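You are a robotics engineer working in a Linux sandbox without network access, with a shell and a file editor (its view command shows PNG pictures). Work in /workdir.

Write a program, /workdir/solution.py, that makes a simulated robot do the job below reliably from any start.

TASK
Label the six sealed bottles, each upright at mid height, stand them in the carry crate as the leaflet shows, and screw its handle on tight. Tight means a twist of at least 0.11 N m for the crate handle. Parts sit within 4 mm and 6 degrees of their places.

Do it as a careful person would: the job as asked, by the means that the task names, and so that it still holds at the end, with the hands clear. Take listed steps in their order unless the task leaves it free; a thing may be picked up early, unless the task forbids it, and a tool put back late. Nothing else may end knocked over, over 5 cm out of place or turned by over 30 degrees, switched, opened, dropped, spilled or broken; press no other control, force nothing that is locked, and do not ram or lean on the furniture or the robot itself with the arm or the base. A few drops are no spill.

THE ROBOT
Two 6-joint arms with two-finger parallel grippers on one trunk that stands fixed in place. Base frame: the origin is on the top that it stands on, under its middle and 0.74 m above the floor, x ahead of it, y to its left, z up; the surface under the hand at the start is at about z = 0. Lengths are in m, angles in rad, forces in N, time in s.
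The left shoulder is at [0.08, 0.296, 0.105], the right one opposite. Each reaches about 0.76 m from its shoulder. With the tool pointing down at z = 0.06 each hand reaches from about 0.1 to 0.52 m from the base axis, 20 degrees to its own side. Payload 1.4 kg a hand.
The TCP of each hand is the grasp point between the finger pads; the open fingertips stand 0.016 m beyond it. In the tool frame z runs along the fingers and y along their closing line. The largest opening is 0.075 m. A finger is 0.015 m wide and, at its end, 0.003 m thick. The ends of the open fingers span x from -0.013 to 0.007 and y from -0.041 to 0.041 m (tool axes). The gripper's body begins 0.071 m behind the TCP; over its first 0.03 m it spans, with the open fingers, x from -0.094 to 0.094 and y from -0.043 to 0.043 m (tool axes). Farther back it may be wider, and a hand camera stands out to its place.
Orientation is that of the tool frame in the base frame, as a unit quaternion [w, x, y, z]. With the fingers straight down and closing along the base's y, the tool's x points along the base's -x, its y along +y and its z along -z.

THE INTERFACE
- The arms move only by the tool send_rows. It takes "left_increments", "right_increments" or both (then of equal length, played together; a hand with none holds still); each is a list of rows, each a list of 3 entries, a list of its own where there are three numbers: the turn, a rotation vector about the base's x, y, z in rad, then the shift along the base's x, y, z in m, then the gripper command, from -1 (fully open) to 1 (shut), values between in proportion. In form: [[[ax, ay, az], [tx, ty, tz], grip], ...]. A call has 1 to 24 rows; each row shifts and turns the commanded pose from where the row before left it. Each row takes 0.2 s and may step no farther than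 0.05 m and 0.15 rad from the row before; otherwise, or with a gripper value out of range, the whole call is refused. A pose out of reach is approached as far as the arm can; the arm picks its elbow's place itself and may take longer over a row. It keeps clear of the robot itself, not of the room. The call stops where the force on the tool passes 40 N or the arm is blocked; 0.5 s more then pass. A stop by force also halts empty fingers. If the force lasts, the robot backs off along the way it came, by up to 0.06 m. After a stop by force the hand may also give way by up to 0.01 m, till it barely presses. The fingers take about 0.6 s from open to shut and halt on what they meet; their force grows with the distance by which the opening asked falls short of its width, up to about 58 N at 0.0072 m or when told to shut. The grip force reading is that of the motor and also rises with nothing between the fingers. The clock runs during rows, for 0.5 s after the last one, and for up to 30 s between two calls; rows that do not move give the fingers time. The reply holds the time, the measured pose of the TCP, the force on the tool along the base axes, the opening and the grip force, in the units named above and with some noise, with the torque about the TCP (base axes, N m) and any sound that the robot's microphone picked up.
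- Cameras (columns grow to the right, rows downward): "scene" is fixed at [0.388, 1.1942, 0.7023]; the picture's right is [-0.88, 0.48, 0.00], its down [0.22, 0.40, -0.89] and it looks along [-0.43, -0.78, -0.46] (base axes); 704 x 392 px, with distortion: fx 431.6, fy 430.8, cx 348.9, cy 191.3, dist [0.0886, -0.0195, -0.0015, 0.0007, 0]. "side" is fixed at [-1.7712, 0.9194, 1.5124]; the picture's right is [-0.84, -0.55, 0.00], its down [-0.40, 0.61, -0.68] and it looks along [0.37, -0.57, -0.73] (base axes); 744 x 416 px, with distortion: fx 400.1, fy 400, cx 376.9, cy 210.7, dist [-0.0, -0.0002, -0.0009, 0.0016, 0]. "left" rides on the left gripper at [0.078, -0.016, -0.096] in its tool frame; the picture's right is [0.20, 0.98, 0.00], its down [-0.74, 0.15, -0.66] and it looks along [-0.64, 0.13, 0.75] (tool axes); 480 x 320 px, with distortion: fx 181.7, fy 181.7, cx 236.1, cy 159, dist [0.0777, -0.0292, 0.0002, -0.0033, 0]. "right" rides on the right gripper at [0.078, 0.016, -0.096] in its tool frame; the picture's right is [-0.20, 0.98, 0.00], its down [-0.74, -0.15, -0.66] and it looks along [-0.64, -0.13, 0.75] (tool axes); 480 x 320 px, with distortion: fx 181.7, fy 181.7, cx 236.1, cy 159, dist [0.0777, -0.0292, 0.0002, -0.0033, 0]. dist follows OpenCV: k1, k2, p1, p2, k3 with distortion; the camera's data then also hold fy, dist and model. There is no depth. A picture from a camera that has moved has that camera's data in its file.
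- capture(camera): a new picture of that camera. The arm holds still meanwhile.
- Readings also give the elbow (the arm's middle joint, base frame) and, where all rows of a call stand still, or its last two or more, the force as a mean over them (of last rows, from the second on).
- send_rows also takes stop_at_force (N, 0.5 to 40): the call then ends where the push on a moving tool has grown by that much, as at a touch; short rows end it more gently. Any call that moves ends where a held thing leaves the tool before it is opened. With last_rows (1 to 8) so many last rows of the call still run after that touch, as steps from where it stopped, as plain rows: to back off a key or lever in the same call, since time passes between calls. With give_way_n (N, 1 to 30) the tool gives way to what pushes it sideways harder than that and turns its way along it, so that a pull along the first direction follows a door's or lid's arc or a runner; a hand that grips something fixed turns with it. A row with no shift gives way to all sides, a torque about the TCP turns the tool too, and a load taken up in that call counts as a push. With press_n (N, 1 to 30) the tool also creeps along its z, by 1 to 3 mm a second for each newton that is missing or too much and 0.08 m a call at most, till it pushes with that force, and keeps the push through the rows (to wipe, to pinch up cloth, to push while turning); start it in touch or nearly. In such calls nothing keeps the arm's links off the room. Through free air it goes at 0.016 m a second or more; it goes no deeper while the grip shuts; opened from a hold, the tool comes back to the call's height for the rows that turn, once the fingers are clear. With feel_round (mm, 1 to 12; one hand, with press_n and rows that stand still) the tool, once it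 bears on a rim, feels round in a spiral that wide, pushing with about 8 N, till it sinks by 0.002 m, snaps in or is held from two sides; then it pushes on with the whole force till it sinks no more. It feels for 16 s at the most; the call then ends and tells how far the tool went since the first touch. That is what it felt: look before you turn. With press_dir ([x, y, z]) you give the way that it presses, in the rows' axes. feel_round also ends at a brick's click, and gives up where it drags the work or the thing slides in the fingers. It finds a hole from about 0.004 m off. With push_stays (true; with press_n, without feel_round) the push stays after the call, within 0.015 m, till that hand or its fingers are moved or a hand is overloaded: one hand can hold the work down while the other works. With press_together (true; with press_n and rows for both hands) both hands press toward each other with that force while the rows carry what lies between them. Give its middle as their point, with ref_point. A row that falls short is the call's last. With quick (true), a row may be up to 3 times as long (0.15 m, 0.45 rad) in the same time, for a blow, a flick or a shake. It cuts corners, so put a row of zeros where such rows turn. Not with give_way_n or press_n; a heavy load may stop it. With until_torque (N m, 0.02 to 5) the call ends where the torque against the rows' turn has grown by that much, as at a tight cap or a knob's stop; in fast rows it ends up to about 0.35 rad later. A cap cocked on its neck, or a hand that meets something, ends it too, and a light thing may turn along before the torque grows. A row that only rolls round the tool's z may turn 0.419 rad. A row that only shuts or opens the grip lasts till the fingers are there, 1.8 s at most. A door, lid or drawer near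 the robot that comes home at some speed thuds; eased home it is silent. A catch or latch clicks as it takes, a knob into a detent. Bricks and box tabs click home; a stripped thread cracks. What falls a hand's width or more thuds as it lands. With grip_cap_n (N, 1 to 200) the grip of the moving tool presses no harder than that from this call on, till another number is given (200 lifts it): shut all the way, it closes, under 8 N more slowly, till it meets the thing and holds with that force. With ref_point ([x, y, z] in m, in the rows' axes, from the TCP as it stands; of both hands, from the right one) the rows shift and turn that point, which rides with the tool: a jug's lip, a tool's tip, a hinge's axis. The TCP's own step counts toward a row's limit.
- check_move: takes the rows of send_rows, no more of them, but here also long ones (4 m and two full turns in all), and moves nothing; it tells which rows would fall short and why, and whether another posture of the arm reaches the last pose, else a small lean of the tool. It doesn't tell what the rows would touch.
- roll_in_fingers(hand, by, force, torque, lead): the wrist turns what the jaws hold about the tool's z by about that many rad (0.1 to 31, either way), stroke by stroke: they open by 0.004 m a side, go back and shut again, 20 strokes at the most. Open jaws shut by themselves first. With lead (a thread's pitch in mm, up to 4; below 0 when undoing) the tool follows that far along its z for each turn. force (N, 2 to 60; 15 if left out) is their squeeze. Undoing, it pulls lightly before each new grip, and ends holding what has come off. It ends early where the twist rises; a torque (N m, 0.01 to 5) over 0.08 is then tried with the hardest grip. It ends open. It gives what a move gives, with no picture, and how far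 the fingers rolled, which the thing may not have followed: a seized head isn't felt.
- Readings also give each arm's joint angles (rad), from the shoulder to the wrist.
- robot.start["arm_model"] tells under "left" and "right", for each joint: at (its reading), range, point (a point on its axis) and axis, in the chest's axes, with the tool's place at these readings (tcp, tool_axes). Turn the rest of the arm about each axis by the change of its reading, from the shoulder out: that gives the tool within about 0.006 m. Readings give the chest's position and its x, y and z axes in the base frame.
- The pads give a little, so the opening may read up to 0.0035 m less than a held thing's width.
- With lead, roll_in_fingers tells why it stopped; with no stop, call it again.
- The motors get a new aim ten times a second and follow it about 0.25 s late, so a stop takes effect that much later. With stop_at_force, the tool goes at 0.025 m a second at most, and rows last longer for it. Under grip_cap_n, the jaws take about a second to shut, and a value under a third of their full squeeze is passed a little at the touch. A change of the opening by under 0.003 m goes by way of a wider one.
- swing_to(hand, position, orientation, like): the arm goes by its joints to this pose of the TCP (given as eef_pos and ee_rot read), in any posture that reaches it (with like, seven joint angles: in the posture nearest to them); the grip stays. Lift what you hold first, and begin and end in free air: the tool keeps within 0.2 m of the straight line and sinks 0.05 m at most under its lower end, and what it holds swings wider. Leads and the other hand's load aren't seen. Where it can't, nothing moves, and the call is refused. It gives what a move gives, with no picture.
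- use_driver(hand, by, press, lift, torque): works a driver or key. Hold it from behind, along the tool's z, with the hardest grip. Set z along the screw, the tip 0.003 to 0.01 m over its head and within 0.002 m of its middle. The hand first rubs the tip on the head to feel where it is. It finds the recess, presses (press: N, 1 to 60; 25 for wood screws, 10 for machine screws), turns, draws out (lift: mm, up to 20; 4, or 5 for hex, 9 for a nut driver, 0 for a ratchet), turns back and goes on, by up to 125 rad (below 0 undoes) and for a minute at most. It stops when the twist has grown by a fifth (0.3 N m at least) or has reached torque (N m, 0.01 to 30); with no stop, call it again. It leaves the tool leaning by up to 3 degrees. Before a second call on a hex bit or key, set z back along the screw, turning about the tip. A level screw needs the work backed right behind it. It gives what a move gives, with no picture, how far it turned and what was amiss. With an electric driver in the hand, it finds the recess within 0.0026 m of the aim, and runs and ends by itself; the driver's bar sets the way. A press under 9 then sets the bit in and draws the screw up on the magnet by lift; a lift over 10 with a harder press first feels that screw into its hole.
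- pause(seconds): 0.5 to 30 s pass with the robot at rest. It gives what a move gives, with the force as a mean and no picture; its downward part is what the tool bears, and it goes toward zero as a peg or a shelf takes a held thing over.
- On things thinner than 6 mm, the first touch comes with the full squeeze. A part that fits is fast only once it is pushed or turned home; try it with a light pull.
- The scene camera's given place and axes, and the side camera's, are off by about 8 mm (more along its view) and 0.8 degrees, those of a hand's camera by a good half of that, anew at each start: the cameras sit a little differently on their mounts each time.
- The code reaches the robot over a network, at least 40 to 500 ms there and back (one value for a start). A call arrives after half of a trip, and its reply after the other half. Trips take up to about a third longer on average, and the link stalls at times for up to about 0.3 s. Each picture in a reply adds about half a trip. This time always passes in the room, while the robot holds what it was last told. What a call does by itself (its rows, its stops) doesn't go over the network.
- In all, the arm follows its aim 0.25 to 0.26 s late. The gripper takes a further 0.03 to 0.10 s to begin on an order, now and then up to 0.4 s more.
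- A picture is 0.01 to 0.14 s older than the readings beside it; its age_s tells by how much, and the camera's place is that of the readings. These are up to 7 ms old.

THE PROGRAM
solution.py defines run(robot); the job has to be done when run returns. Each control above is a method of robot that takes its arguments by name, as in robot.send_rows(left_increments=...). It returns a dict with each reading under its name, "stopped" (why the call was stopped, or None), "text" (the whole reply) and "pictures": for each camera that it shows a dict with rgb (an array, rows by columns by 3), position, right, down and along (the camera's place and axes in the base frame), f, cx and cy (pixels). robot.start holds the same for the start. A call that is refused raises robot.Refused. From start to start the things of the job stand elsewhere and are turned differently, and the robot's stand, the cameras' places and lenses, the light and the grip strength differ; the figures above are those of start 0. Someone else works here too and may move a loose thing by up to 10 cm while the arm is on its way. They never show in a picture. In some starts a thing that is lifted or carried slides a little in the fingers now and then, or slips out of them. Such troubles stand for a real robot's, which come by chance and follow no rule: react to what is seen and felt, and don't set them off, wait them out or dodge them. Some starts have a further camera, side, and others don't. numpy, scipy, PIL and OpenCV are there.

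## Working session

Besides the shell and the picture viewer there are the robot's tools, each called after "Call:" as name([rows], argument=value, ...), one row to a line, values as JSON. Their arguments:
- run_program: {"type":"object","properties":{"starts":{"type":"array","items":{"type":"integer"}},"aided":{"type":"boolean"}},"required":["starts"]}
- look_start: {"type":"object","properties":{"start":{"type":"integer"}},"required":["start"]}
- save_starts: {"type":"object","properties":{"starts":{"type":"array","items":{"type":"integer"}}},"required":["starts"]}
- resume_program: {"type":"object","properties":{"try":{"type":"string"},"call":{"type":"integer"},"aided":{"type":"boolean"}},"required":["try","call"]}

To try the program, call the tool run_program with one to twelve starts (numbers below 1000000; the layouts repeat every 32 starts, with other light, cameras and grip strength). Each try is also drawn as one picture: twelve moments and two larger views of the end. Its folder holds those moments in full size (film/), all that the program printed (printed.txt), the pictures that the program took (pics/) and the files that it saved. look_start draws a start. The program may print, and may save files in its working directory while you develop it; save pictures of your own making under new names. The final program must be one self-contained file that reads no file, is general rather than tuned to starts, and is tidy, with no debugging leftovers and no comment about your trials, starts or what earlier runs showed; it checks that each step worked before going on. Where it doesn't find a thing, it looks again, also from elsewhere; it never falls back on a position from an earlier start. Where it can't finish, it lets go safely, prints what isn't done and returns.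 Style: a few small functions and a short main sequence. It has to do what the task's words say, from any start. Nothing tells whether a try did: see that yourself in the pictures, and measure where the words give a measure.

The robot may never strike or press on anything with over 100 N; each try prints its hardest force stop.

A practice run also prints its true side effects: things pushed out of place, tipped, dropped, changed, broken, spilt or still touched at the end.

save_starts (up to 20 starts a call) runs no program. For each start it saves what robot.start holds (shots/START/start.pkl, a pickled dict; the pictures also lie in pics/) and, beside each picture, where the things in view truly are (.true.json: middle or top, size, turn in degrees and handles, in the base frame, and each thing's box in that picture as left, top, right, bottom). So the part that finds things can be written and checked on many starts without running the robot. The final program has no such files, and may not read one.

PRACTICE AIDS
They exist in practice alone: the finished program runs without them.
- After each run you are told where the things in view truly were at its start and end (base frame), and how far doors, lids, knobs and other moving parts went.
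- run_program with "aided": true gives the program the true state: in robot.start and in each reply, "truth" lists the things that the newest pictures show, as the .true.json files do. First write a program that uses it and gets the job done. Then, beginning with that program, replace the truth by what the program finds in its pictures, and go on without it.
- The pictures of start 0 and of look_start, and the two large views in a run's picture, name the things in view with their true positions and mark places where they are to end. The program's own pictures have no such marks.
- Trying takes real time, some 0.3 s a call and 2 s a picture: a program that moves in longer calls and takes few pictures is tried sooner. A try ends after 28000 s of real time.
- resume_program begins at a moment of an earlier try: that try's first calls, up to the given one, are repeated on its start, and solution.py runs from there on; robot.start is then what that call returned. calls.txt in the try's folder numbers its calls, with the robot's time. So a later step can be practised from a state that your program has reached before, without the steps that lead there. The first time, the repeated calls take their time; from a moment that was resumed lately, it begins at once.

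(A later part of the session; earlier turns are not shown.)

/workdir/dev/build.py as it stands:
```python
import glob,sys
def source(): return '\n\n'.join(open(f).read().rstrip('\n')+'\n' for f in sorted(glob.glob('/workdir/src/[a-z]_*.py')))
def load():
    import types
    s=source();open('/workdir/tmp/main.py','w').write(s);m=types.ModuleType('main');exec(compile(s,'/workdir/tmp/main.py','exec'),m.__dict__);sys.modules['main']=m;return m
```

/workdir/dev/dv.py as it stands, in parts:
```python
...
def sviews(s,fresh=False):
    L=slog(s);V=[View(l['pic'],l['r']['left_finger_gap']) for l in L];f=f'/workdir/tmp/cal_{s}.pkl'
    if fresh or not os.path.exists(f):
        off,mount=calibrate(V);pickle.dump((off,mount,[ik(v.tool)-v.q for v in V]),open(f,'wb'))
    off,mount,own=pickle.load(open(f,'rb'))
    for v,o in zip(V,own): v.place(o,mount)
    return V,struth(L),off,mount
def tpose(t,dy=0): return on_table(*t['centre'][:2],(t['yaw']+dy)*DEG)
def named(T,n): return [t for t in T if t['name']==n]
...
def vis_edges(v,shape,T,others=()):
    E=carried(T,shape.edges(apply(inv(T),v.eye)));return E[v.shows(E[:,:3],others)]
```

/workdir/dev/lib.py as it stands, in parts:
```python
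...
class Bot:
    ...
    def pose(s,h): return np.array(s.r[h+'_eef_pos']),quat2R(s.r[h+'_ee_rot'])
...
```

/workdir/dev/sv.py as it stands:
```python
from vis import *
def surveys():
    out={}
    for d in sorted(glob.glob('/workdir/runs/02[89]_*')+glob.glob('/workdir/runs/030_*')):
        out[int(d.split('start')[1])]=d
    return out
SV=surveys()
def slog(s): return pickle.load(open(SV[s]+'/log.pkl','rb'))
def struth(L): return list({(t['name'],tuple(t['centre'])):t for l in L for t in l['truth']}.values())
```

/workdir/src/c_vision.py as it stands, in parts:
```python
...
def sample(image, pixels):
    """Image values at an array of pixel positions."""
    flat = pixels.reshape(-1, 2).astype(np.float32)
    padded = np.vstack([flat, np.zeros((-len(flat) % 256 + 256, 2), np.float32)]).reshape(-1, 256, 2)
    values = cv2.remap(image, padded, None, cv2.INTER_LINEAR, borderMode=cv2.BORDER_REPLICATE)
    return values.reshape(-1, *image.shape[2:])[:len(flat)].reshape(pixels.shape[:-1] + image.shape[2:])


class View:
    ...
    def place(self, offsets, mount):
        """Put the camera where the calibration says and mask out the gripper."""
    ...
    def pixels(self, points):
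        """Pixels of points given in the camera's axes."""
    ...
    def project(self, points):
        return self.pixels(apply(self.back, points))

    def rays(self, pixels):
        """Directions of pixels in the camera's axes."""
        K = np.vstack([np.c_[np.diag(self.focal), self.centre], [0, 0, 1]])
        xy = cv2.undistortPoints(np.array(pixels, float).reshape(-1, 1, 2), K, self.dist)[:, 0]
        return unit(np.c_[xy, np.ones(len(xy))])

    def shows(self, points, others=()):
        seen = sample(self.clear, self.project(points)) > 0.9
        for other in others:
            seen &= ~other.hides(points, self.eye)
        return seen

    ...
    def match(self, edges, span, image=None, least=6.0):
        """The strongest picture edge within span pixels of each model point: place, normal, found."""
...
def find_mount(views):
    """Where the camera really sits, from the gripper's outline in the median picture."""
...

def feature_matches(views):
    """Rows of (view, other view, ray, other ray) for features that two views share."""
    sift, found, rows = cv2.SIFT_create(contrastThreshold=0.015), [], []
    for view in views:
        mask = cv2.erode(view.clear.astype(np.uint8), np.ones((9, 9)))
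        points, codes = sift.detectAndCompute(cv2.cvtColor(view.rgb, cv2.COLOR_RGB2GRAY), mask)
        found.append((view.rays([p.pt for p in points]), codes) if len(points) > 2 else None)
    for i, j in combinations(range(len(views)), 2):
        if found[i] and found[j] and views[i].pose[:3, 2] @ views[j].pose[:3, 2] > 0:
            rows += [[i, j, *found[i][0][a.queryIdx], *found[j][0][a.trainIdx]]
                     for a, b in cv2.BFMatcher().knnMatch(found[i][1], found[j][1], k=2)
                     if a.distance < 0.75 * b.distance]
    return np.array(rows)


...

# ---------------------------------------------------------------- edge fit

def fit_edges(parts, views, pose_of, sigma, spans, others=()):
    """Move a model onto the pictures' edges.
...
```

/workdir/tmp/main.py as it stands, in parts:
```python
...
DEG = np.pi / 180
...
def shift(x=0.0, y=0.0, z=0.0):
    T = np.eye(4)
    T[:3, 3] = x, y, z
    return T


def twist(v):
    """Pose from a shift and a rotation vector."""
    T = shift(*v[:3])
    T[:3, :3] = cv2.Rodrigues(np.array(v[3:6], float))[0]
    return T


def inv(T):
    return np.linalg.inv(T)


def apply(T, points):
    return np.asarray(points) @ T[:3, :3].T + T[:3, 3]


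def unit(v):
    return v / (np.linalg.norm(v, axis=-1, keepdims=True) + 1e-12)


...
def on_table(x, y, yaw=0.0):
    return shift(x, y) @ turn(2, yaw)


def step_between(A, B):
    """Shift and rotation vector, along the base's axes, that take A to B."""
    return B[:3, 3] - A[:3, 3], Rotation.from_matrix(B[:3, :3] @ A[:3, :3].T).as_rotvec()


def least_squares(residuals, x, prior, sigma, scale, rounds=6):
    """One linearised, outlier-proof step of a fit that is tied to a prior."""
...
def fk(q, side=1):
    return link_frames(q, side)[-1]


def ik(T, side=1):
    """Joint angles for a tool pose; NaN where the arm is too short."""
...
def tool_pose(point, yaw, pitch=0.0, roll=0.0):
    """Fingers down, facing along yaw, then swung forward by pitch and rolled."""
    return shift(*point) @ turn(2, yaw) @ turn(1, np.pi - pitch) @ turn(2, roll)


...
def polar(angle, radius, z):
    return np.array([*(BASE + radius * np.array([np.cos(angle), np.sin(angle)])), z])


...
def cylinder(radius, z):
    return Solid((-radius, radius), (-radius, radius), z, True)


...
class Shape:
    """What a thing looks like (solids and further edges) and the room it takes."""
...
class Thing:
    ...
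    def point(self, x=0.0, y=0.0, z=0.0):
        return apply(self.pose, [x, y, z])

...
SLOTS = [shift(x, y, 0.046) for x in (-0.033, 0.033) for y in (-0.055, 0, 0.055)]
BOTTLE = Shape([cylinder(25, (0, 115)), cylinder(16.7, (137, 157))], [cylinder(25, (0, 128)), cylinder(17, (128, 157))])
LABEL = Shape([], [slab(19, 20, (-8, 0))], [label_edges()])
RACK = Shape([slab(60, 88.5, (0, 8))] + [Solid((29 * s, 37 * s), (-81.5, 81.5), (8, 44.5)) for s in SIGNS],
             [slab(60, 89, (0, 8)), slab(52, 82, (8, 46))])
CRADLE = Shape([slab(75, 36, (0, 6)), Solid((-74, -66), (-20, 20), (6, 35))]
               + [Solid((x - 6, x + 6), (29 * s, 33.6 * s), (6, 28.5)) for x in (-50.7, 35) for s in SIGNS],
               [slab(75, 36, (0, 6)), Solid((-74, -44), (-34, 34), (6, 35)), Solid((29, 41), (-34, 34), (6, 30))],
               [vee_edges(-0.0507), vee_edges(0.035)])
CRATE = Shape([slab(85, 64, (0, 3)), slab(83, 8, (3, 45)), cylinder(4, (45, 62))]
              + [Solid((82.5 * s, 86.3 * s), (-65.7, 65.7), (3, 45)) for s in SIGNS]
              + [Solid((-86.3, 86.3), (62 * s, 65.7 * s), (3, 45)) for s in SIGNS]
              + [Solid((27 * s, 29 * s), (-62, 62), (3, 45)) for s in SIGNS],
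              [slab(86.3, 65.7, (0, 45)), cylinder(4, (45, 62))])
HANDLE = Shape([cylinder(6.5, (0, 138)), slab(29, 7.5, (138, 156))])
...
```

View /workdir/tmp/v.png

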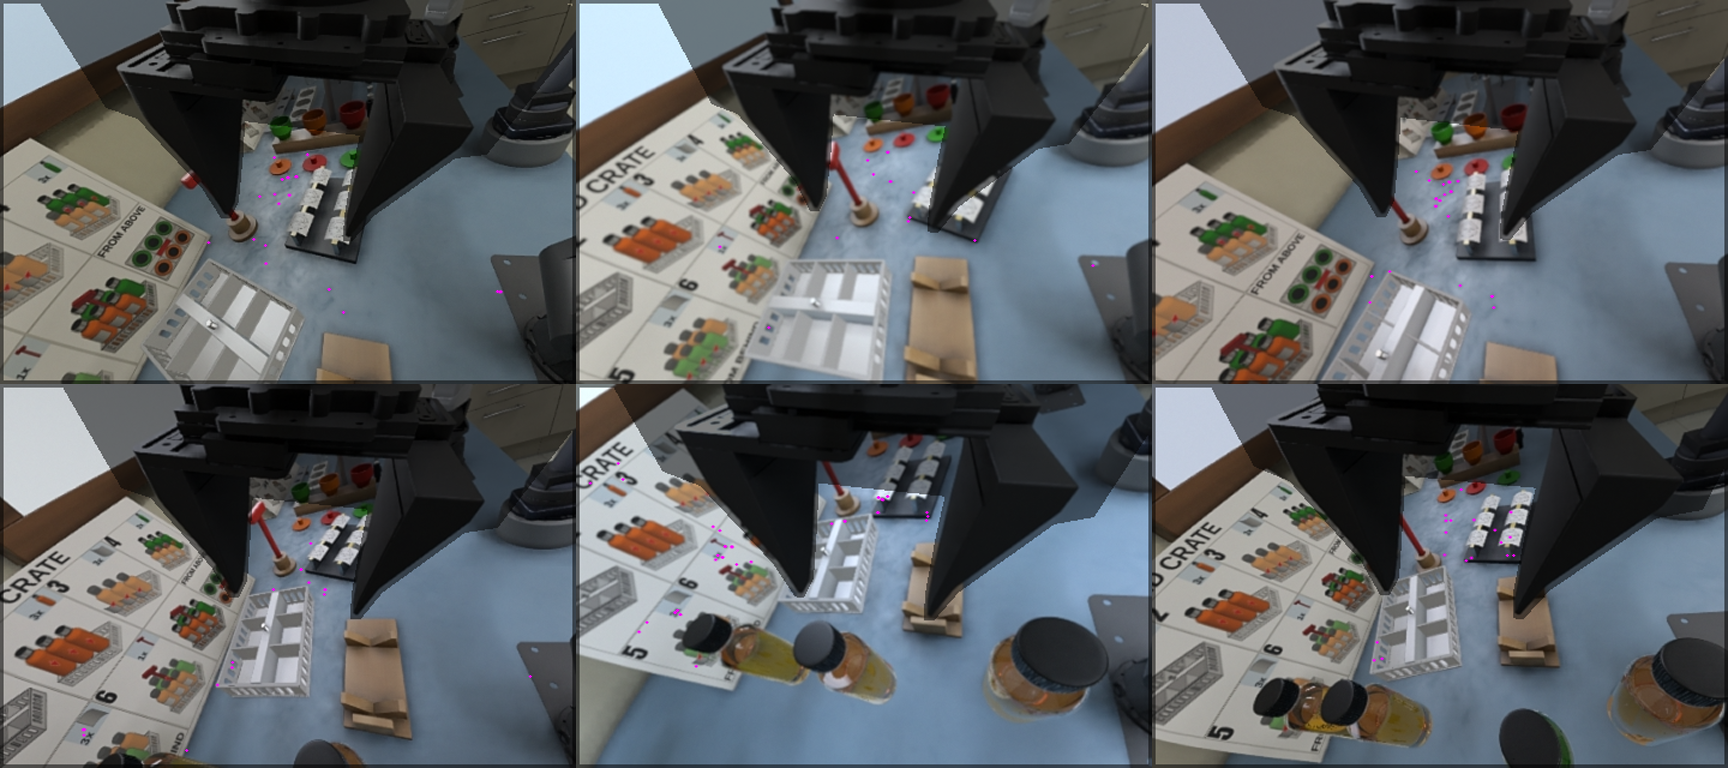

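```bash
cd /workdir/src; python - <<'E'
s=open('c_vision.py').read()
a=s.index('def feature_matches');b=s.index('# ---------------------------------------------------------------- edge fit')
s=s[:a]+'''def features(view):
    """Rays, descriptors and blueness of a view's features, with extra ones on the faint table top."""
    mask = cv2.erode(view.clear.astype(np.uint8), np.ones((9, 9)))
    colour = cv2.GaussianBlur(view.smooth, (0, 0), 1.5)
    blue = (colour[..., 2] > 1.12 * colour[..., 0]) & (colour[..., 2] > 60) & (colour[..., 2] < 235)
    blue = cv2.erode(blue.astype(np.uint8), np.ones((7, 7))) & mask
    grey = cv2.cvtColor(view.rgb, cv2.COLOR_RGB2GRAY)
    points = cv2.SIFT_create(contrastThreshold=0.02).detect(grey, mask - blue)
    points += cv2.SIFT_create(contrastThreshold=0.003).detect(grey, blue)
    points, codes = cv2.SIFT_create().compute(grey, points)
    if len(points) < 3:
        return None
    at = np.array([p.pt for p in points])
    return view.rays(at), codes, sample(blue, at)


def feature_matches(views):
    """Rows of (view, other view, ray, other ray, on the table) for features that two views share."""
    found, rows = [features(view) for view in views], []
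    for i, j in combinations(range(len(views)), 2):
        if found[i] and found[j] and views[i].pose[:3, 2] @ views[j].pose[:3, 2] > 0:
            (rays, codes, blue), (rays2, codes2, blue2) = found[i], found[j]
            rows += [[i, j, *rays[a.queryIdx], *rays2[a.trainIdx], blue[a.queryIdx] & blue2[a.trainIdx]]
                     for a, b in cv2.BFMatcher().knnMatch(codes, codes2, k=2) if a.distance < 0.75 * b.distance]
    return np.array(rows)


def calibrate(views):
    """Find the camera's mount and the errors of the joint readings; place the views."""
    mount = find_mount(views)
    for view in views:
        view.place(np.zeros(6), mount)
    rows, q = feature_matches(views), np.array([v.q for v in views])
    first, second = rows[:, :2].T.astype(int)
    table = rows[:, 8] > 0

    def misses(x):
        T = fk(q + x[:6] + x[6:].reshape(-1, 6)) @ mount
        a = np.einsum("nij,nj->ni", T[first, :3, :3], rows[:, 2:5])
        b = np.einsum("nij,nj->ni", T[second, :3, :3], rows[:, 5:8])
        base = T[second, :3, 3] - T[first, :3, 3]
        ta, tb = np.cross(base, a), np.cross(base, b)
        skew = (a * tb).sum(1) / np.sqrt((ta ** 2 + tb ** 2).sum(1) + 1e-12)
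        landed = unit(a * (T[first, 2, 3] / np.maximum(-a[:, 2], 0.05))[:, None] - base)
        slide = ((landed - b) * unit(np.cross(tb, b))).sum(1)
        return views[0].focal[0] * np.r_[skew, slide[table]]

    x = np.zeros(6 + q.size)
    for scale in (6, 4, 2.5, 1.5, 0.8, 0.5):
        sigma = np.r_[1e-4, 0.04, 0.04, 0.04, 0.06, 0.1, np.full(q.size, 0.002 if scale > 2 else 0.008)]
        x, _ = least_squares(misses, x, 0 * x, sigma, scale)
    for view, own in zip(views, x[6:].reshape(-1, 6)):
        view.place(x[:6] + own, mount)
    return x[:6], mount


'''+s[b:]
open('c_vision.py','w').write(s)
E
cd ../dev; cat > par.py <<'E'
import os
os.environ['OMP_NUM_THREADS']=os.environ['OPENBLAS_NUM_THREADS']='1'
from multiprocessing import Pool
def pmap(f,xs):
    import cv2;cv2.setNumThreads(1)
    with Pool(2) as p:
        for r in p.imap(f,xs): yield r
E
cat > evalcal.py <<'E'
from par import *
from dv import *
def one(s):
    t=time.time();V,T,off,mount=sviews(s,True);t=time.time()-t
    lb=named(T,'sticky label');o=[];P=[]
    items=[([(CRATE,np.eye(4))],tpose(named(T,'carry crate')[0]))]
    if len(lb)==6: items.append(([(RACK,np.eye(4))]+[(LABEL,S) for S in SLOTS],on_table(*np.mean([t['centre'][:2] for t in lb],0),lb[0]['yaw']*DEG)))
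    for parts,T0 in items:
        Tn,h=fit_edges(parts,V,lambda x:shift(*x[:3])@T0@twist(np.r_[0,0,0,x[3:]]),[.02]*3+[.03]*3,(8,6,5,4,3,2,1.5))
        d,w=step_between(T0,Tn);o.append('%s %s %.2f'%((d*1000).round().astype(int),(w/DEG).round(1),h.mean()));P.append(np.r_[d*1000,w/DEG,h.mean()])
    return f'{s} %.0fs '%t+str((off[1:]/DEG).round(1))+' | '.join(o),P,off
A=[];O=[]
for l,P,off in pmap(one,list(SV)): print(l);A+=P;O.append(off/DEG)
print(np.mean(A,0),np.std(A,0),np.mean(O,0),np.std(O,0))
E
time python evalcal.py
```

```text
32 6s [-0.4  0.9  1.5  0.9 -0.9][-9  4 -1] [ 0.2  1.1 -0.3] 0.52 | [-9  6  0] [-0.1  1.  -0.4] 0.60
34 6s [-0.1 -0.8  1.3  1.1  3. ][-2  4  3] [0.2 0.9 0.6] 0.60 | [1 2 1] [-0.   0.3  0. ] 0.62
35 6s [ 2.7 -3.9  1.2 -2.3  1. ][12 -8 -3] [ 0.1  0.5 -1.2] 0.57 | [ 2 -8  4] [-1.4  1.7 -1.4] 0.56
36 6s [ 2.1 -3.8  3.3  0.7 -1.6][-1  5  4] [0.7 0.8 0.3] 0.55 | [-2  1  5] [-0.3  1.1 -0.2] 0.49
37 5s [ 0.  -1.9  0.7 -0.9  0.4][ 1 -4  4] [-0.   1.  -0.5] 0.50 | [-3 -2  3] [-0.5  0.9 -1.6] 0.54
38 5s [ 0.8 -2.4 -1.8  0.   3.8][16 -4  2] [-0.9  0.8 -0.1] 0.63 | [ 1 -6 -3] [-0.9  0.2 -0.3] 0.29
39 6s [-0.8 -0.1 -1.8  1.9 -2.7][ 9 10  1] [ 1.4 -0.5  0.8] 0.49 | [4 2 0] [ 2.2 -1.   1.7] 0.35
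40 5s [ 0.7 -1.9  0.6 -1.   0.2][ 6 -3  1] [-0.6  0.2 -0.5] 0.54 | [ 5 -7  2] [-1.3 -0.2  0. ] 0.46
41 5s [ 1.7 -0.4  3.1  0.6  3.3][ 2 -9 -5] [-1.9  1.6 -0.8] 0.26 | [  8 -16 -13] [ 1.   1.5 -0.7] 0.21
42 5s [ 2.9 -4.3  4.  -0.4  1.3][0 2 0] [0.3 0.3 0.7] 0.49 | [-2 -5  4] [-0.6  1.3  0.1] 0.46
43 5s [ 0.6 -1.   1.3 -0.9 -5.1][-3 -1  0] [-0.7  1.4  0.1] 0.58 | [-4  0  1] [-0.2  0.9 -0.6] 0.52
45 5s [-1.2  0.4 -0.2 -5.7 -2.4][ -8 -11   2] [-0.8  1.7 -1.9] 0.54 | [-7 -7 -4] [ 2.6  6.5 -0.1] 0.23
46 6s [ 3.3 -5.2  3.4  0.1  1.9][ 7 -1  1] [ 0.3  0.9 -0.3] 0.38 | [ 2 -4  7] [-0.9  0.3 -0.8] 0.40
47 6s [ 3.5 -4.6  3.   1.2  0.2][7 0 0] [ 0.5 -0.1  0.8] 0.47 | [ 1 -4  6] [0.4 1.3 0.9] 0.46
48 6s [ 2.8 -3.7  3.3 -1.2  0.6][ 0 -6 -1] [-0.6  0.8 -0.7] 0.53 | [-4 -8  3] [-0.6  1.3 -0.3] 0.55
49 6s [ 1.2 -1.5  0.4  0.4  3.3][ 0 -3  0] [ 0.1  2.7 -0.3] 0.55 | [-1 -1  0] [ 0.1  1.7 -0.6] 0.57
50 6s [ 0.7 -0.8  1.2 -0.9  1.4][-5 -4 -2] [0.8 0.7 0.7] 0.37 | [-6 -1  1] [-0.1  1.1  0.1] 0.41
51 6s [-0.1 -0.1  1.5 -0.9 -1.5][-8 -2  0] [-0.2  1.7 -0.7] 0.53 | [-9  0  0] [-0.1  0.4 -0.6] 0.59
52 7s [ 1.9 -2.6  2.2 -1.8 -2.1][-1 -5 -3] [-0.4  1.3 -1. ] 0.51 | [-6 -4 -1] [-0.3  1.9 -1. ] 0.43
53 6s [ 1.2 -1.5  3.2 -1.4  2.4][-1 -9  0] [-0.3 -0.  -0.8] 0.55 | [-7 -7  3] [-0.1  0.4 -0.6] 0.45
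54 6s [-2.3  1.8  1.6 -1.2 -0.3][-12  -3  -1] [-0.4  0.6 -0.3] 0.44 | [-11   3  -3] [0.9 1.5 0.3] 0.46
55 5s [ 2.6 -1.7  2.5 -1.4 -2.5][-9 -8 -3] [ 0.2  1.7 -0.6] 0.45 | [  1 -12 -10] [-1.3  2.6 -0.5] 0.21
56 6s [ 0.8 -2.2 -1.6  1.4 -0.8][1 7 0] [ 0.2 -3.8 -0.6] 0.29 | [ 3  4 -6] [-0.4 -1.   0.2] 0.25
57 6s [ 0.6 -2.   1.5 -0.6  2.3][3 0 1] [0.3 0.6 0.8] 0.50 | [ 3 -3  2] [-0.5  0.1 -0.2] 0.43
58 6s [ 4.3 -6.9  6.1 -1.2  1.9][ 5 -2  4] [-0.2 -0.3  0.5] 0.40 | [-5  5  8] [3.7 0.8 1.3] 0.35
59 6s [ 0.8 -1.1  2.6 -2.2  3.5][ -7 -10  -2] [-0.8  1.2 -0.9] 0.59 | [ -3 -14 -10] [ 2.   5.8 -0.8] 0.27
60 7s [ 0.4 -0.5  4.4 -0.6  1.8][-15  -2   0] [-0.3  0.8 -0.5] 0.52 | [-5 -7 -7] [-0.2  3.8 -0.8] 0.24
61 6s [ 0.5 -1.1  0.4 -1.7 -2.6][ 2 -1  1] [-0.3  0.8 -0.1] 0.59 | [2 0 2] [-0.   0.3 -0.5] 0.65
62 7s [ 1.9 -1.9  2.9 -1.   1.3][-5 -4  1] [-0.4  1.5 -0.3] 0.51 | [-9 -4  2] [-0.2  1.  -0.2] 0.55
63 7s [-1.4  1.7  2.6  3.9  2.2][-7 10  0] [ 0.1  2.4 -1. ] 0.28 | [-9 10 -2] [ 0.2 -0.1  0.7] 0.41
70 6s [ 1.1 -2.3 -2.1 -0.4  3.2][16 -8  0] [-1.2  1.  -0.7] 0.61 | [-1 -9 -5] [-0.7  0.1 -0.3] 0.29
72 6s [ 3.  -4.7  1.5 -0.9  0.1][14 -5  0] [-0.7  0.7 -0.6] 0.49 | [-3 -7 -2] [-1.7 -0.8 -0.2] 0.26
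76 5s [ 0.5 -0.7  1.6  3.4 -2.3][-1 11 -2] [-0.5  1.3  0.6] 0.53 | [ 1 11  0] [0.2 1.  0.5] 0.54
[-0.99 -2.29 -0.17 -0.07  0.97 -0.24  0.46] [6.45 5.89 3.67 0.93 1.37 0.67 0.12] [-0.    1.1  -1.84  1.67 -0.39  0.43] [0.   1.5  1.95 1.82 1.7  2.22]
real	2m18.231s
user	4m22.987s
sys	0m2.948s
```

```bash
cd /workdir/dev; cat errfit.py; python errfit.py 2>&1 | tail -30 | cut -c1-200
```

```text
from vis import *
from plan import frames
from scipy.optimize import least_squares
MP=np.array([.078,-.0162,-.0966]);MR=np.array([[.2025,.9793,0],[-.7385,.1527,-.6567],[-.6431,.1331,.7542]]).T
U,_,V=np.linalg.svd(MR);MR=U@V
def grav(q):
    def en(q):
        p,R,P=fk('left',q,True);return 9.81*(1.2*(P[0][2]+P[1][2])/2+.9*(P[1][2]+P[2][2])/2+.4*P[2][2]+.4*P[3][2]+.7*(p+R@[-.03,0,-.1])[2])
    return -np.array([(en(q+1e-5*e)-en(q))/1e-5 for e in np.eye(6)])
for run in ['009_start0','009_start11','009_start25']:
    D=pickle.load(open(f'../tmp/{run}_fit.pkl','rb'));mv=pickle.load(open(f'../runs/{run}/moves.pkl','rb'))
    for d in D:
        h,qc,qm,_=mv[d['move']-1];d['lag']=qc-qm;d['g']=grav(d['q'])
        d['L']=np.linalg.cholesky(np.linalg.inv(np.linalg.inv(d['H'])*.25+np.diag([.0004]*3+[.001]*3)**2)).T
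    print(run)
    if run.endswith('t0'):
        for d in D[:12]: print((d['lag']*1000).round(0),d['g'].round(2),(d['Rt'].T@(d['p0']-d['pt'])*1000).round(1),((fk('left',d['q'])[0]-d['pt'])*1000).round(1))
    for name,use in [('off+mount',[1,1,0,0,0]),('+sag',[1,1,1,0,0]),('+sag+lag',[1,1,1,1,0]),('+base',[1,1,1,1,1])]:
        sig=np.concatenate([[.04*use[0]]*6,[.005]*3+[.012]*3,[.02*use[2]]*6,[.01*use[3]]*6,[.003*use[4]]*3+[.005*use[4]]*3])+1e-7
        def err(x,d):
            q=d['q']+x[:6]+x[12:18]*d['g']+x[18:24]*np.tanh(d['lag']/.003);p,R=fk('left',q);B=rv(x[27:30]);p=B@(p-[.06,.3,0])+[.06,.3,0]+x[24:27];R=B@R
            cp=p+R@(MP+x[6:9]);cR=R@rv(x[9:12])@MR
            return np.r_[d['Rt'].T@(cp-d['p']),d['Rt'].T@Rot.from_matrix(cR@d['R'].T).as_rotvec()]
        s=least_squares(lambda z:np.concatenate([d['L']@err(z*sig,d) for d in D]+[z]),np.zeros(30),loss='soft_l1',max_nfev=25);x=s.x*sig
        E=np.array([err(x,d) for d in D]);print(name,'cost %.0f'%s.cost,'mad mm',(np.median(abs(E[:,:3]),0)*1480).round(1),'deg',np.degrees(np.median(abs(E[:,3:]),0)*1.48).round(2))
        print('   off',np.degrees(x[:6]).round(2),'mount',(x[6:9]*1000).round(1),np.degrees(x[9:12]).round(2),'sag',np.degrees(x[12:18]).round(2),'lag',np.degrees(x[18:24]).round(2),'base',(x[24:27]*1000).round(1),np.degrees(x[27:]).round(2))
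[  4. -14.   9. -10.   6.   9.] [-0.    4.64  5.53  0.72 -0.17 -0.04] [ 77.6 -16.9 -95.6] [ 0.3  0.1 -0. ]
[ 5. -8. -4.  1. 10.  9.] [-0.    4.54  5.55  0.74 -0.17 -0.05] [ 77.4 -17.3 -96. ] [-0.1 -0.4  0.3]
[  3.  25. -32.  25. -13.  -5.] [-0.    9.6   4.79  0.41  0.09 -0.03] [ 77.  -16.4 -96.8] [ 0.1  0.2 -0.2]
[ 4. -8.  8. -7.  9. -8.] [-0.    3.66  4.91  0.19 -0.16  0.02] [ 79.  -15.2 -96.7] [0.1 0.2 0.4]
off+mount cost 934 mad mm [3.2 3.6 3.4] deg [0.56 0.69 0.54]
   off [ 0.1   0.74  0.3  -0.2   1.12 -0.32] mount [-3.8 -3.3 -4. ] [-0.66 -0.29  0.16] sag [ 0. -0. -0.  0.  0.  0.] lag [-0.  0. -0. -0. -0. -0.] base [ 0. -0.  0.] [ 0. -0.  0.]
+sag cost 899 mad mm [3.2 3.5 3.1] deg [0.57 0.59 0.4 ]
   off [ 0.1   1.1   0.37 -0.05  1.18 -0.23] mount [-3.3 -2.9 -3.6] [-0.58 -0.31  0.14] sag [-0.   -0.04 -0.07  0.06  0.85  9.52] lag [-0.  0. -0. -0. -0.  0.] base [ 0. -0.  0.] [ 0. -0.  0.]
+sag+lag cost 860 mad mm [2.3 4.1 3.1] deg [0.49 0.51 0.64]
   off [ 0.12  1.06 -0.36  0.14  1.13 -0.29] mount [-2.5 -2.8 -2.9] [-0.65 -0.35  0.14] sag [-0.   -0.05  0.05  0.01  1.05  9.34] lag [-0.21  0.11 -0.02 -0.04 -0.1   0.07] base [ 0. -0.  0.] [ 0. -0. 
+base cost 836 mad mm [2.4 3.5 3. ] deg [0.51 0.53 0.47]
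   off [ 0.12  0.9  -0.39 -0.01  0.58 -0.11] mount [-3.3 -2.3 -2.7] [-0.64 -0.29  0.11] sag [ 0.   -0.01  0.13  0.11  1.43  7.79] lag [-0.16  0.12 -0.03  0.02 -0.1   0.05] base [ 3.5 -0.1  0.2] [ 0.11
009_start11
off+mount cost 658 mad mm [2.3 1.7 2.9] deg [0.61 0.5  0.45]
   off [-0.06  0.2   0.    0.22 -0.84 -5.26] mount [-2.2  3.5 -4.5] [-0.17  0.2   0.08] sag [-0. -0.  0.  0. -0. -0.] lag [-0. -0.  0. -0.  0. -0.] base [ 0. -0.  0.] [ 0. -0. -0.]
+sag cost 606 mad mm [2.5 2.3 3.3] deg [0.68 0.63 0.41]
   off [-0.05  0.66 -4.19  0.56 -0.8  -5.25] mount [-2.   3.3 -4.3] [-0.13  0.15  0.09] sag [-0.   -0.15  0.78 -0.55 -0.16  2.5 ] lag [-0. -0. -0. -0.  0. -0.] base [-0. -0.  0.] [ 0. -0. -0.]
+sag+lag cost 586 mad mm [2.2 2.8 3.2] deg [0.58 0.52 0.28]
   off [-0.07  0.71 -3.65  0.44 -0.71 -5.25] mount [-2.   3.1 -4.6] [-0.13  0.2   0.09] sag [ 0.   -0.16  0.69 -0.56  0.22  1.4 ] lag [-0.12 -0.11 -0.04 -0.08  0.11 -0.14] base [-0. -0.  0.] [ 0. -0. 
+base cost 505 mad mm [1.5 1.7 2.5] deg [0.58 0.41 0.26]
   off [-0.46  0.43 -4.21  0.82 -1.13 -5.37] mount [-2.7  3.6 -4.6] [-0.04  0.29  0.09] sag [-0.   -0.06  0.81 -0.43  0.82 -0.18] lag [-0.09 -0.04 -0.03 -0.03  0.09 -0.16] base [ 2.6 -1.4 -1.6] [ 0.25
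009_start25
off+mount cost 280 mad mm [1.8 1.5 1.2] deg [0.33 0.39 0.11]
   off [-0.56 -0.37  0.7  -0.47 -1.2   1.22] mount [ 4.7  2.  -4.3] [ 0.11  0.23 -0.2 ] sag [-0.  0.  0.  0. -0. -0.] lag [-0.  0.  0.  0.  0. -0.] base [-0.  0. -0.] [-0. -0. -0.]
+sag cost 267 mad mm [1.6 1.6 1. ] deg [0.27 0.33 0.11]
   off [-0.58 -0.58  0.7  -0.54 -1.23  1.2 ] mount [ 4.6  1.9 -3.4] [ 0.1   0.29 -0.19] sag [ 0.    0.04 -0.03  0.55  0.37 -0.27] lag [-0.  0.  0.  0.  0. -0.] base [-0.  0. -0.] [-0. -0.  0.]
+sag+lag cost 250 mad mm [1.5 1.7 0.9] deg [0.28 0.29 0.09]
   off [-0.61 -0.6   0.73 -0.63 -1.19  1.18] mount [ 4.7  1.8 -3.2] [ 0.14  0.29 -0.19] sag [ 0.    0.04 -0.04  0.67  0.49 -0.45] lag [-0.11  0.06  0.06  0.07  0.01 -0.08] base [-0.  0. -0.] [-0. -0. 
+base cost 174 mad mm [1.1 1.  1.4] deg [0.22 0.23 0.17]
   off [-0.29  0.1  -1.77  0.13 -1.11  1.42] mount [ 3.9  2.2 -2.9] [ 0.21  0.45 -0.22] sag [-0.    0.02  0.31  0.02  0.66  0.13] lag [-0.16 -0.02  0.03  0.04  0.01 -0.05] base [-0.1  1.9 -3. ] [-0.18
```

```bash
cd /workdir/dev; cat > truecal.py <<'E'
from par import *
from dv import *
CAPS=Shape([cylinder(16.7,(137,157))])
def one(s):
    V,T,off,mount=sviews(s);rows=feature_matches(V);q=np.array([v.q for v in V]);first,second=rows[:,:2].T.astype(int)
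    lb=named(T,'sticky label');items=[(CRATE,tpose(named(T,'carry crate')[0]))]
    if len(lb)==6: R=on_table(*np.mean([t['centre'][:2] for t in lb],0),lb[0]['yaw']*DEG);items+=[(RACK,R)]+[(LABEL,R@S) for S in SLOTS]
    items+=[(CRADLE,tpose(t)) for t in named(T,'bottle cradle')]+[(HANDLE,tpose(t)@shift(z=.01)) for t in named(T,'crate handle')]+[(CAPS,tpose(t)) for t in named(T,'sealed bottle') if t['tilt']<5]
    own=np.array([ik(v.tool)-v.q-off for v in V]);best=None
    for init in(off,np.r_[0,0,0,off[1:4].sum(),off[4:]]):
        x=np.r_[init,own.ravel()]
        for span in(14,12,10,8,6,5,4,3,2,1.5):
            for v,o in zip(V,x[6:].reshape(-1,6)): v.place(x[:6]+o,mount)
            F=[]
            for v in V:
                E=np.vstack([vis_edges(v,sh,P) for sh,P in items])[::2]
                if len(E)==0: F.append((np.zeros((0,3)),np.zeros((0,2)),np.zeros((0,2))));continue
                at,n,ok=v.match(E,span);F.append((E[ok,:3],at[ok],n[ok]))
            def misses(x):
                T=fk(q+x[:6]+x[6:].reshape(-1,6))@mount
                a=np.einsum("nij,nj->ni",T[first,:3,:3],rows[:,2:5]);b=np.einsum("nij,nj->ni",T[second,:3,:3],rows[:,5:8]);base=T[second,:3,3]-T[first,:3,3];ta,tb=np.cross(base,a),np.cross(base,b)
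                return np.concatenate([180*(a*tb).sum(1)/np.sqrt((ta**2+tb**2).sum(1)+1e-12)*max(1,span*.4)]+[((v.pixels(apply(inv(t),P))-at)*n).sum(1) for v,t,(P,at,n) in zip(V,T,F)])
            x,r=least_squares(misses,x,0*x,np.r_[[.06]*6,np.full(q.size,.003 if span>5 else .008)],max(.4,span*.2))
        sc=(abs(r[len(rows):])<.8).sum()
        if best is None or sc>best[0]: best=(sc,x,len(r)-len(rows))
    sc,x,n=best;o=x[:6];q0=ik(tool_pose([.35,.25,.12],0,0));d,w=step_between(fk(q0),fk(q0+o))
    return s,sc/n,o,off,d,w,x[6:].reshape(-1,6),q
R=[]
for r in pmap(one,[s for s in SV if s not in(38,40,41)]):
    R.append(r);s,f,o,off,d,w,own,q=r;print(s,'%.2f'%f,(o/DEG).round(1),((off-o)/DEG).round(1),(d*1000).round(),(w/DEG).round(1))
pickle.dump(R,open('../tmp/truecal.pkl','wb'))
O=np.array([r[2] for r in R])/DEG;print(O.mean(0),O.std(0));print(np.corrcoef(O.T));print(np.mean([r[4] for r in R],0)*1000,np.std([r[4] for r in R],0)*1000)
print(np.mean([r[6] for r in R],0)*1000,np.std([r[6] for r in R],0).mean(0)*1000)
E
time python truecal.py
```

```text
32 0.90 [ 0.7  0.9 -1.   1.7  1.7 -0.2] [-0.7 -1.3  1.8 -0.3 -0.8 -0.7] [-3.  2.  0.] [ 1.9  1.4 -0.9]
34 0.87 [ 0.2 -0.3 -0.4  0.9  0.8  2.9] [-0.2  0.2 -0.5  0.4  0.2  0.1] [-2. -0.  3.] [0.9 0.1 2.7]
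35 0.87 [-1.  -0.6 -0.4  0.1 -2.1  1.2] [ 1.   3.2 -3.5  1.2 -0.2 -0.2] [ 1. -2.  5.] [-2.2 -0.6  2.2]
36 0.89 [ 0.7  0.3 -0.2  1.1  0.8 -0.8] [-0.7  1.8 -3.6  2.2 -0.1 -0.7] [-4.  0.  0.] [ 1.   1.  -1.5]
37 0.89 [-0.4 -0.4 -0.8  0.1 -0.6  0.9] [ 0.4  0.4 -1.1  0.6 -0.4 -0.5] [ 3. -1.  5.] [-0.7 -1.   1.3]
39 0.89 [ 1.1 -1.  -0.8 -0.6  1.8 -2.3] [-1.1  0.2  0.7 -1.2  0.1 -0.5] [5. 0. 8.] [ 1.5 -2.6 -3.3]
42 0.89 [ 0.1  0.9 -0.8  1.8 -0.5  0.8] [-0.1  1.9 -3.6  2.2  0.1  0.5] [-4. -2. -0.] [-0.2  2.   0.7]
43 0.93 [ 0.3  0.3 -0.4  0.8 -0.6 -4.7] [-0.3  0.4 -0.6  0.5 -0.3 -0.4] [-2.  1.  1.] [-0.5  0.6 -4.9]
45 0.88 [-2.1 -0.4 -0.4  0.1 -5.5 -2.9] [ 2.1 -0.8  0.9 -0.3 -0.2  0.4] [ 1. -3.  5.] [-5.5 -0.2 -0.8]
46 0.95 [-0.3  0.2 -0.4  1.   0.   2. ] [ 0.3  3.2 -4.8  2.5  0.  -0.1] [-2.  0.  1.] [0.1 0.7 2.3]
47 0.93 [ 0.8  0.4 -0.5  1.3  1.2  0.6] [-0.8  3.1 -4.1  1.7 -0.  -0.4] [-3. -0.  1.] [ 1.4  1.  -0.2]
48 0.91 [-0.   0.6 -0.7  1.6 -0.8  0.8] [ 0.   2.2 -3.   1.7 -0.4 -0.2] [-4. -2.  1.] [-0.6  1.7  0.9]
49 0.86 [ 0.2 -0.2 -0.9  0.5  1.1  4.1] [-0.2  1.5 -0.6 -0.2 -0.8 -0.7] [ 2. -1.  4.] [ 1.  -0.7  3.8]
50 0.95 [-0.3  0.7 -1.4  1.4 -0.6  1.3] [ 0.3  0.   0.6 -0.2 -0.3  0.1] [ 0. -1.  3.] [-0.5  0.8  1.6]
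51 0.89 [-0.2  0.2 -0.4  1.2 -0.5 -1.2] [ 0.2 -0.3  0.3  0.3 -0.4 -0.3] [-3.  1.  1.] [-0.4  1.1 -1. ]
52 0.94 [-0.6  0.8 -1.4  1.5 -1.7 -1.7] [ 0.6  1.1 -1.2  0.7 -0.2 -0.3] [-0. -1.  2.] [-1.5  1.1 -1.1]
53 0.92 [-0.9  0.6 -0.4  2.4 -1.2  2.2] [ 0.9  0.6 -1.1  0.7 -0.2  0.2] [-8.  0.  1.] [-0.7  2.7  3.1]
54 0.87 [-0.3 -0.4 -1.1  2.5 -0.9 -0.5] [ 0.3 -2.   3.  -0.9 -0.3  0.2] [-6.  0.  8.] [-0.7  1.1 -0.2]
55 0.90 [-0.6  1.5 -1.4  2.4 -0.8 -2.3] [ 0.6  1.1 -0.3  0.  -0.6 -0.2] [-4.  3. -0.] [-0.5  2.6 -1.7]
56 0.90 [ 0.6 -1.3 -0.6 -0.8  1.1 -0.5] [-0.6  2.2 -1.6 -0.8  0.2 -0.2] [ 5. -0.  8.] [ 0.7 -2.9 -1.1]
57 0.93 [-0.2 -0.1 -0.7  0.8 -0.8  1.9] [ 0.2  0.7 -1.3  0.6  0.2  0.4] [-1. -3.  4.] [-0.8  0.2  2.1]
58 0.90 [-0.5  1.3 -0.7  2.2 -1.3  1.5] [ 0.5  3.  -6.2  3.9  0.1  0.4] [-6. -1. -1.] [-0.9  3.   2. ]
59 0.91 [-0.9  0.6 -0.5  1.7 -1.7  3.6] [ 0.9  0.2 -0.6  1.  -0.5 -0.2] [-4. -3.  1.] [-1.3  2.   4.5]
60 0.94 [-0.5  1.8 -1.   3.2 -0.4  1.6] [ 0.5 -1.3  0.6  1.1 -0.2  0.2] [-8.  2. -2.] [0.3 4.  2.2]
61 0.87 [ 0.1 -0.3 -0.4  0.2 -1.5 -2.6] [-0.1  0.7 -0.6  0.1 -0.2 -0. ] [ 0. -3.  3.] [-1.5 -0.3 -2.7]
62 0.90 [-0.2  0.6 -0.1  1.4 -0.7  1.5] [ 0.2  1.3 -1.9  1.4 -0.3 -0.2] [-6. -1. -1.] [-0.4  2.   1.8]
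63 0.92 [0.8 0.5 0.1 2.1 3.7 2.3] [-0.8 -2.   1.6  0.5  0.3 -0.1] [-8.  6. -1.] [4.1 2.  1.5]
70 0.88 [ 1.  -2.  -0.3 -1.2  0.8  4.4] [-1.   3.  -2.  -0.9 -1.1 -1.3] [ 5. -7. 10.] [ 0.1 -3.6  3.5]
72 0.91 [ 0.  -0.7 -0.4  0.4 -0.7  0.3] [-0.   3.7 -4.4  1.1 -0.1 -0.2] [-1. -2.  5.] [-0.8 -0.5  0.3]
76 0.89 [ 2.   0.9 -1.1  1.5  3.9 -1.3] [-2.  -0.4  0.4  0.1 -0.4 -0.9] [-1.  2.  1.] [ 4.   0.7 -3.3]
[-0.02  0.18 -0.64  1.11 -0.19  0.43] [0.76 0.81 0.37 1.02 1.73 2.14]
[[ 1.   -0.18  0.05 -0.21  0.91 -0.01]
 [-0.18  1.   -0.36  0.88 -0.01 -0.08]
 [ 0.05 -0.36  1.   -0.3   0.04  0.23]
 [-0.21  0.88 -0.3   1.    0.01  0.07]
 [ 0.91 -0.01  0.04  0.01  1.    0.18]
 [-0.01 -0.08  0.23  0.07  0.18  1.  ]]
[-1.91 -0.52  2.52] [3.7  2.35 3.01]
[[-0.98 -0.14  2.01 -1.16  2.93 -1.4 ]
 [ 0.12  1.7   0.51 -0.45  7.27 -2.48]
 [-2.31  2.48  1.83 -0.25  3.7  -2.33]
 [-1.23  2.24  2.9  -0.34  3.36 -2.05]
 [ 1.84  1.43  1.99 -4.19 -0.26 -1.69]
 [ 2.61  0.23 -0.18 -3.17 -1.83 -0.27]
 [ 3.42 -1.54 -1.55 -0.37 -3.15  2.28]
 [ 1.26 -2.38 -2.68  2.96 -5.44  0.97]
 [ 0.55 -2.3  -0.8   4.04 -5.32  0.51]
 [-2.39 -0.84  0.25  1.94 -2.48  1.92]
 [-2.56 -0.92 -1.82  2.8  -3.77  2.28]
 [-0.29 -0.28 -1.91 -0.08  2.83  0.53]
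 [-0.03  0.37 -0.74 -1.39  2.08  1.86]] [5.41 2.77 2.91 4.3  6.34 4.64]
real	7m20.885s
user	14m4.385s
sys	0m15.456s
```

```bash
cd /workdir/src
python - <<'E'
s=open('c_vision.py').read()
s=s.replace('''    table = rows[:, 8] > 0

    def misses(x):
        T = fk(q + x[:6] + x[6:].reshape(-1, 6)) @ mount
''','''    table = rows[:, 8] > 0
    usual = tool_pose([0.35, 0.25, 0.12], 0)

    def offsets(x):
        return ik(usual @ twist(x[:6])) - ik(usual)

    def misses(x):
        T = fk(q + offsets(x) + x[6:].reshape(-1, 6)) @ mount
''')
s=s.replace("np.r_[1e-4, 0.04, 0.04, 0.04, 0.06, 0.1, np.full(q.size, 0.002 if scale > 2 else 0.008)]","np.r_[[0.002] * 3, [0.06] * 3, np.full(q.size, 0.002 if scale > 2 else 0.008)]")
s=s.replace('''        view.place(x[:6] + own, mount)
    return x[:6], mount''','''        view.place(offsets(x) + own, mount)
    return offsets(x), mount''')
open('c_vision.py','w').write(s)
E
cd ../dev; sed -i 's/^for l,P,off in pmap(one,list(SV)): print(l);/for l,P,off in pmap(one,[s for s in SV if s not in(38,40,41)]): print(l[:3]+l[l.index("]")+1:]);/' evalcal.py; python evalcal.py | tail -16
```

```text
52 [-2 -1 -3] [-0.6  1.5 -0.5] 0.51 | [-5 -1 -1] [-0.4  2.  -0.4] 0.45
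53 [ 3 -3  0] [-0.2 -0.4  0.2] 0.54 | [ 1 -8  2] [-0.1  0.8  0.6] 0.48
54 [-6 -1 -3] [0.5 1.3 0.1] 0.46 | [-4  1 -2] [0.6 1.3 0.5] 0.55
55 [-5 -7  0] [ 0.   1.5 -0.1] 0.43 | [-8 -7  0] [-0.2  0.9  0.1] 0.49
56 [10  2 -1] [ 0.5 -0.8 -0.1] 0.39 | [ 9  5 -4] [ 0.9  0.4 -0.3] 0.53
57 [1 2 0] [0.2 1.1 1.4] 0.52 | [4 0 0] [-0.5  0.8  0.2] 0.46
58 [3 0 1] [-0.8  0.4  0.4] 0.40 | [ 1 -7  4] [-0.5  0.3  0.2] 0.44
59 [-3  0 -2] [-0.8  1.2  0.9] 0.59 | [-3 -2  3] [-0.4  1.4  0.4] 0.57
60 [-5 -1  1] [ 0.   0.  -0.4] 0.49 | [-8 -5  2] [-0.3  0.8  0.5] 0.45
61 [ 1  4 -1] [-0.1  1.   0.8] 0.52 | [ 4  3 -1] [0.1 0.2 0.2] 0.65
62 [-3 -2  2] [-0.7  1.5  0.1] 0.45 | [-4 -5  3] [-0.5  1.3  0.5] 0.51
63 [-10  -4   1] [-0.   0.1 -1.2] 0.45 | [-5 -2 -9] [-2.1  2.7 -1.9] 0.17
70 [11  2 -4] [-0.4  1.4  0.9] 0.50 | [13  4 -3] [0.1 1.6 0.8] 0.53
72 [ 5  0 -1] [-0.6  0.9 -0.3] 0.58 | [ 5  0 -1] [-0.1  0.5  0.5] 0.52
76 [-3 -4 -2] [-0.5  1.2 -1.6] 0.55 | [-9  1  0] [ 0.1  1.  -1.7] 0.56
[-0.7  -0.76 -0.19 -0.16  1.06 -0.02  0.51] [4.97 2.89 2.2  0.54 0.67 0.68 0.08] [-0.29  1.12 -1.46  1.49 -0.49  0.16] [1.   1.52 1.8  2.2  1.75 2.14]
```

```bash
cd /workdir/dev; cat > cols.py <<'E'
from par import *
from dv import *
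def one(s):
    V,T,off,mount=sviews(s);out={}
    G=np.array([polar(a,r,0) for a in np.linspace(-1.4,1,30) for r in np.linspace(.1,.4,12)])
    c=np.vstack([sample(v.smooth,v.project(G))[v.shows(G)] for v in V]);b=c[(c[:,2]>1.05*c[:,0])];ref=np.median(b,0)
    def add(n,P,oth=()):
        for v in V:
            m=v.shows(P,oth);out.setdefault(n,[]).append(sample(v.smooth,v.project(P))[m]/ref*[110,135,160])
    add('table',G[np.all([np.hypot(*(G[:,:2]-t['centre'][:2]).T)>.15 for t in T],0)])
    B=[Thing(BOTTLE,tpose(t)) for t in named(T,'sealed bottle') if t['tilt']<5]
    for t in named(T,'carry crate'): add('crate',apply(tpose(t),[[x,y,.03] for x in(-.05,0,.05) for y in(-.04,0,.04)]),B)
    for t in named(T,'bottle cradle'): add('cradle',apply(tpose(t),[[x,y,.006] for x in(-.05,0,.05) for y in(-.02,0,.02)]),B)
    for t in named(T,'sticky label'): add('label',apply(tpose(t),[[0,y,.042] for y in(-.01,.01)]),B)
    for t in named(T,'label rack'): add('rack',apply(tpose(t),[[x,y,.006] for x in(-.083,.083) for y in(-.05,0,.05)]),B)
    for t in named(T,'crate handle'): add('handle',apply(tpose(t),[[x,0,.158] for x in(-.015,0,.015)]),B)
    for b in B:
        o=[k for k in B if k is not b];add('cap',b.point(z=.148)[None],o);n=len(out.get('b',[]));add('b',np.array([b.point(z=z) for z in(.03,.06,.09)]),o)
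    return s,ref,{k:np.vstack(v) for k,v in out.items()}
A={}
for s,ref,o in pmap(one,[s for s in SV if s not in(38,40,41)]):
    print(s,ref.round(),end=' ')
    for k,v in o.items(): A.setdefault(k,[]).append(v)
A={k:np.vstack(v) for k,v in A.items()};h=cv2.cvtColor(A['b'][None].astype(np.float32),cv2.COLOR_RGB2HSV)[0]
A['amber']=A['b'][h[:,0]<70];A['green']=A['b'][h[:,0]>=70];print()
for k,v in A.items():
    h=cv2.cvtColor(v[None].astype(np.float32),cv2.COLOR_RGB2HSV)[0];h[:,0]=(h[:,0]+30)%360-30;P=(5,20,50,80,95)
    print(k,len(v),'H',np.percentile(h[:,0],P).round(),'S',np.percentile(h[:,1],P),'V',np.percentile(h[:,2],P).round())
E
python cols.py
```

```text
32 [113. 126. 137.] 34 [132. 154. 172.] 35 [111. 128. 146.] 36 [ 93. 106. 124.] 37 [105. 120. 134.] 39 [124. 139. 153.] 42 [ 99. 114. 122.] 43 [127. 146. 154.] 45 [113. 125. 133.] 46 [110. 129. 148.] 47 [114. 130. 139.] 48 [107. 122. 135.] 49 [143. 161. 177.] 50 [116. 136. 153.] 51 [121. 136. 151.] 52 [113. 133. 149.] 53 [104. 122. 131.] 54 [140. 162. 176.] 55 [101. 115. 129.] 56 [114. 129. 143.] 57 [113. 130. 146.] 58 [111. 128. 142.] 59 [117. 136. 149.] 60 [143. 166. 183.] 61 [131. 154. 170.] 62 [130. 151. 169.] 63 [138. 166. 182.] 70 [106. 124. 145.] 72 [ 98. 115. 133.] 76 [ 95. 112. 129.] 
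table 1394 H [ 28. 135. 210. 211. 212.] S [0.05 0.28 0.32 0.34 0.43] V [ 51.  93. 163. 182. 197.]
crate 1319 H [207. 209. 212. 214. 216.] S [0.09 0.1  0.12 0.15 0.17] V [132. 151. 173. 209. 247.]
label 1428 H [180. 211. 213. 215. 216.] S [0.07 0.11 0.13 0.15 0.17] V [182. 205. 220. 235. 250.]
handle 373 H [-20.  -9.  -0.   2. 308.] S [0.14 0.27 0.59 0.72 0.76] V [113. 126. 147. 174. 218.]
cap 664 H [ 46. 110. 200. 213. 219.] S [0.03 0.05 0.1  0.16 0.22] V [16. 21. 28. 40. 88.]
b 1926 H [ 28.  46. 101. 125. 135.] S [0.26 0.42 0.55 0.63 0.73] V [ 61.  81.  93. 106. 128.]
cradle 763 H [ 16.  28.  32.  35. 223.] S [0.03 0.09 0.2  0.31 0.42] V [ 67. 116. 143. 159. 172.]
rack 418 H [208. 211. 213. 215. 217.] S [0.1  0.14 0.22 0.31 0.37] V [ 33.  57. 103. 199. 226.]
amber 935 H [26. 35. 48. 52. 54.] S [0.4  0.49 0.56 0.67 0.76] V [ 79.  88.  99. 115. 137.]
green 991 H [105. 115. 122. 130. 162.] S [0.22 0.34 0.53 0.61 0.66] V [ 51.  76.  86.  96. 108.]
```

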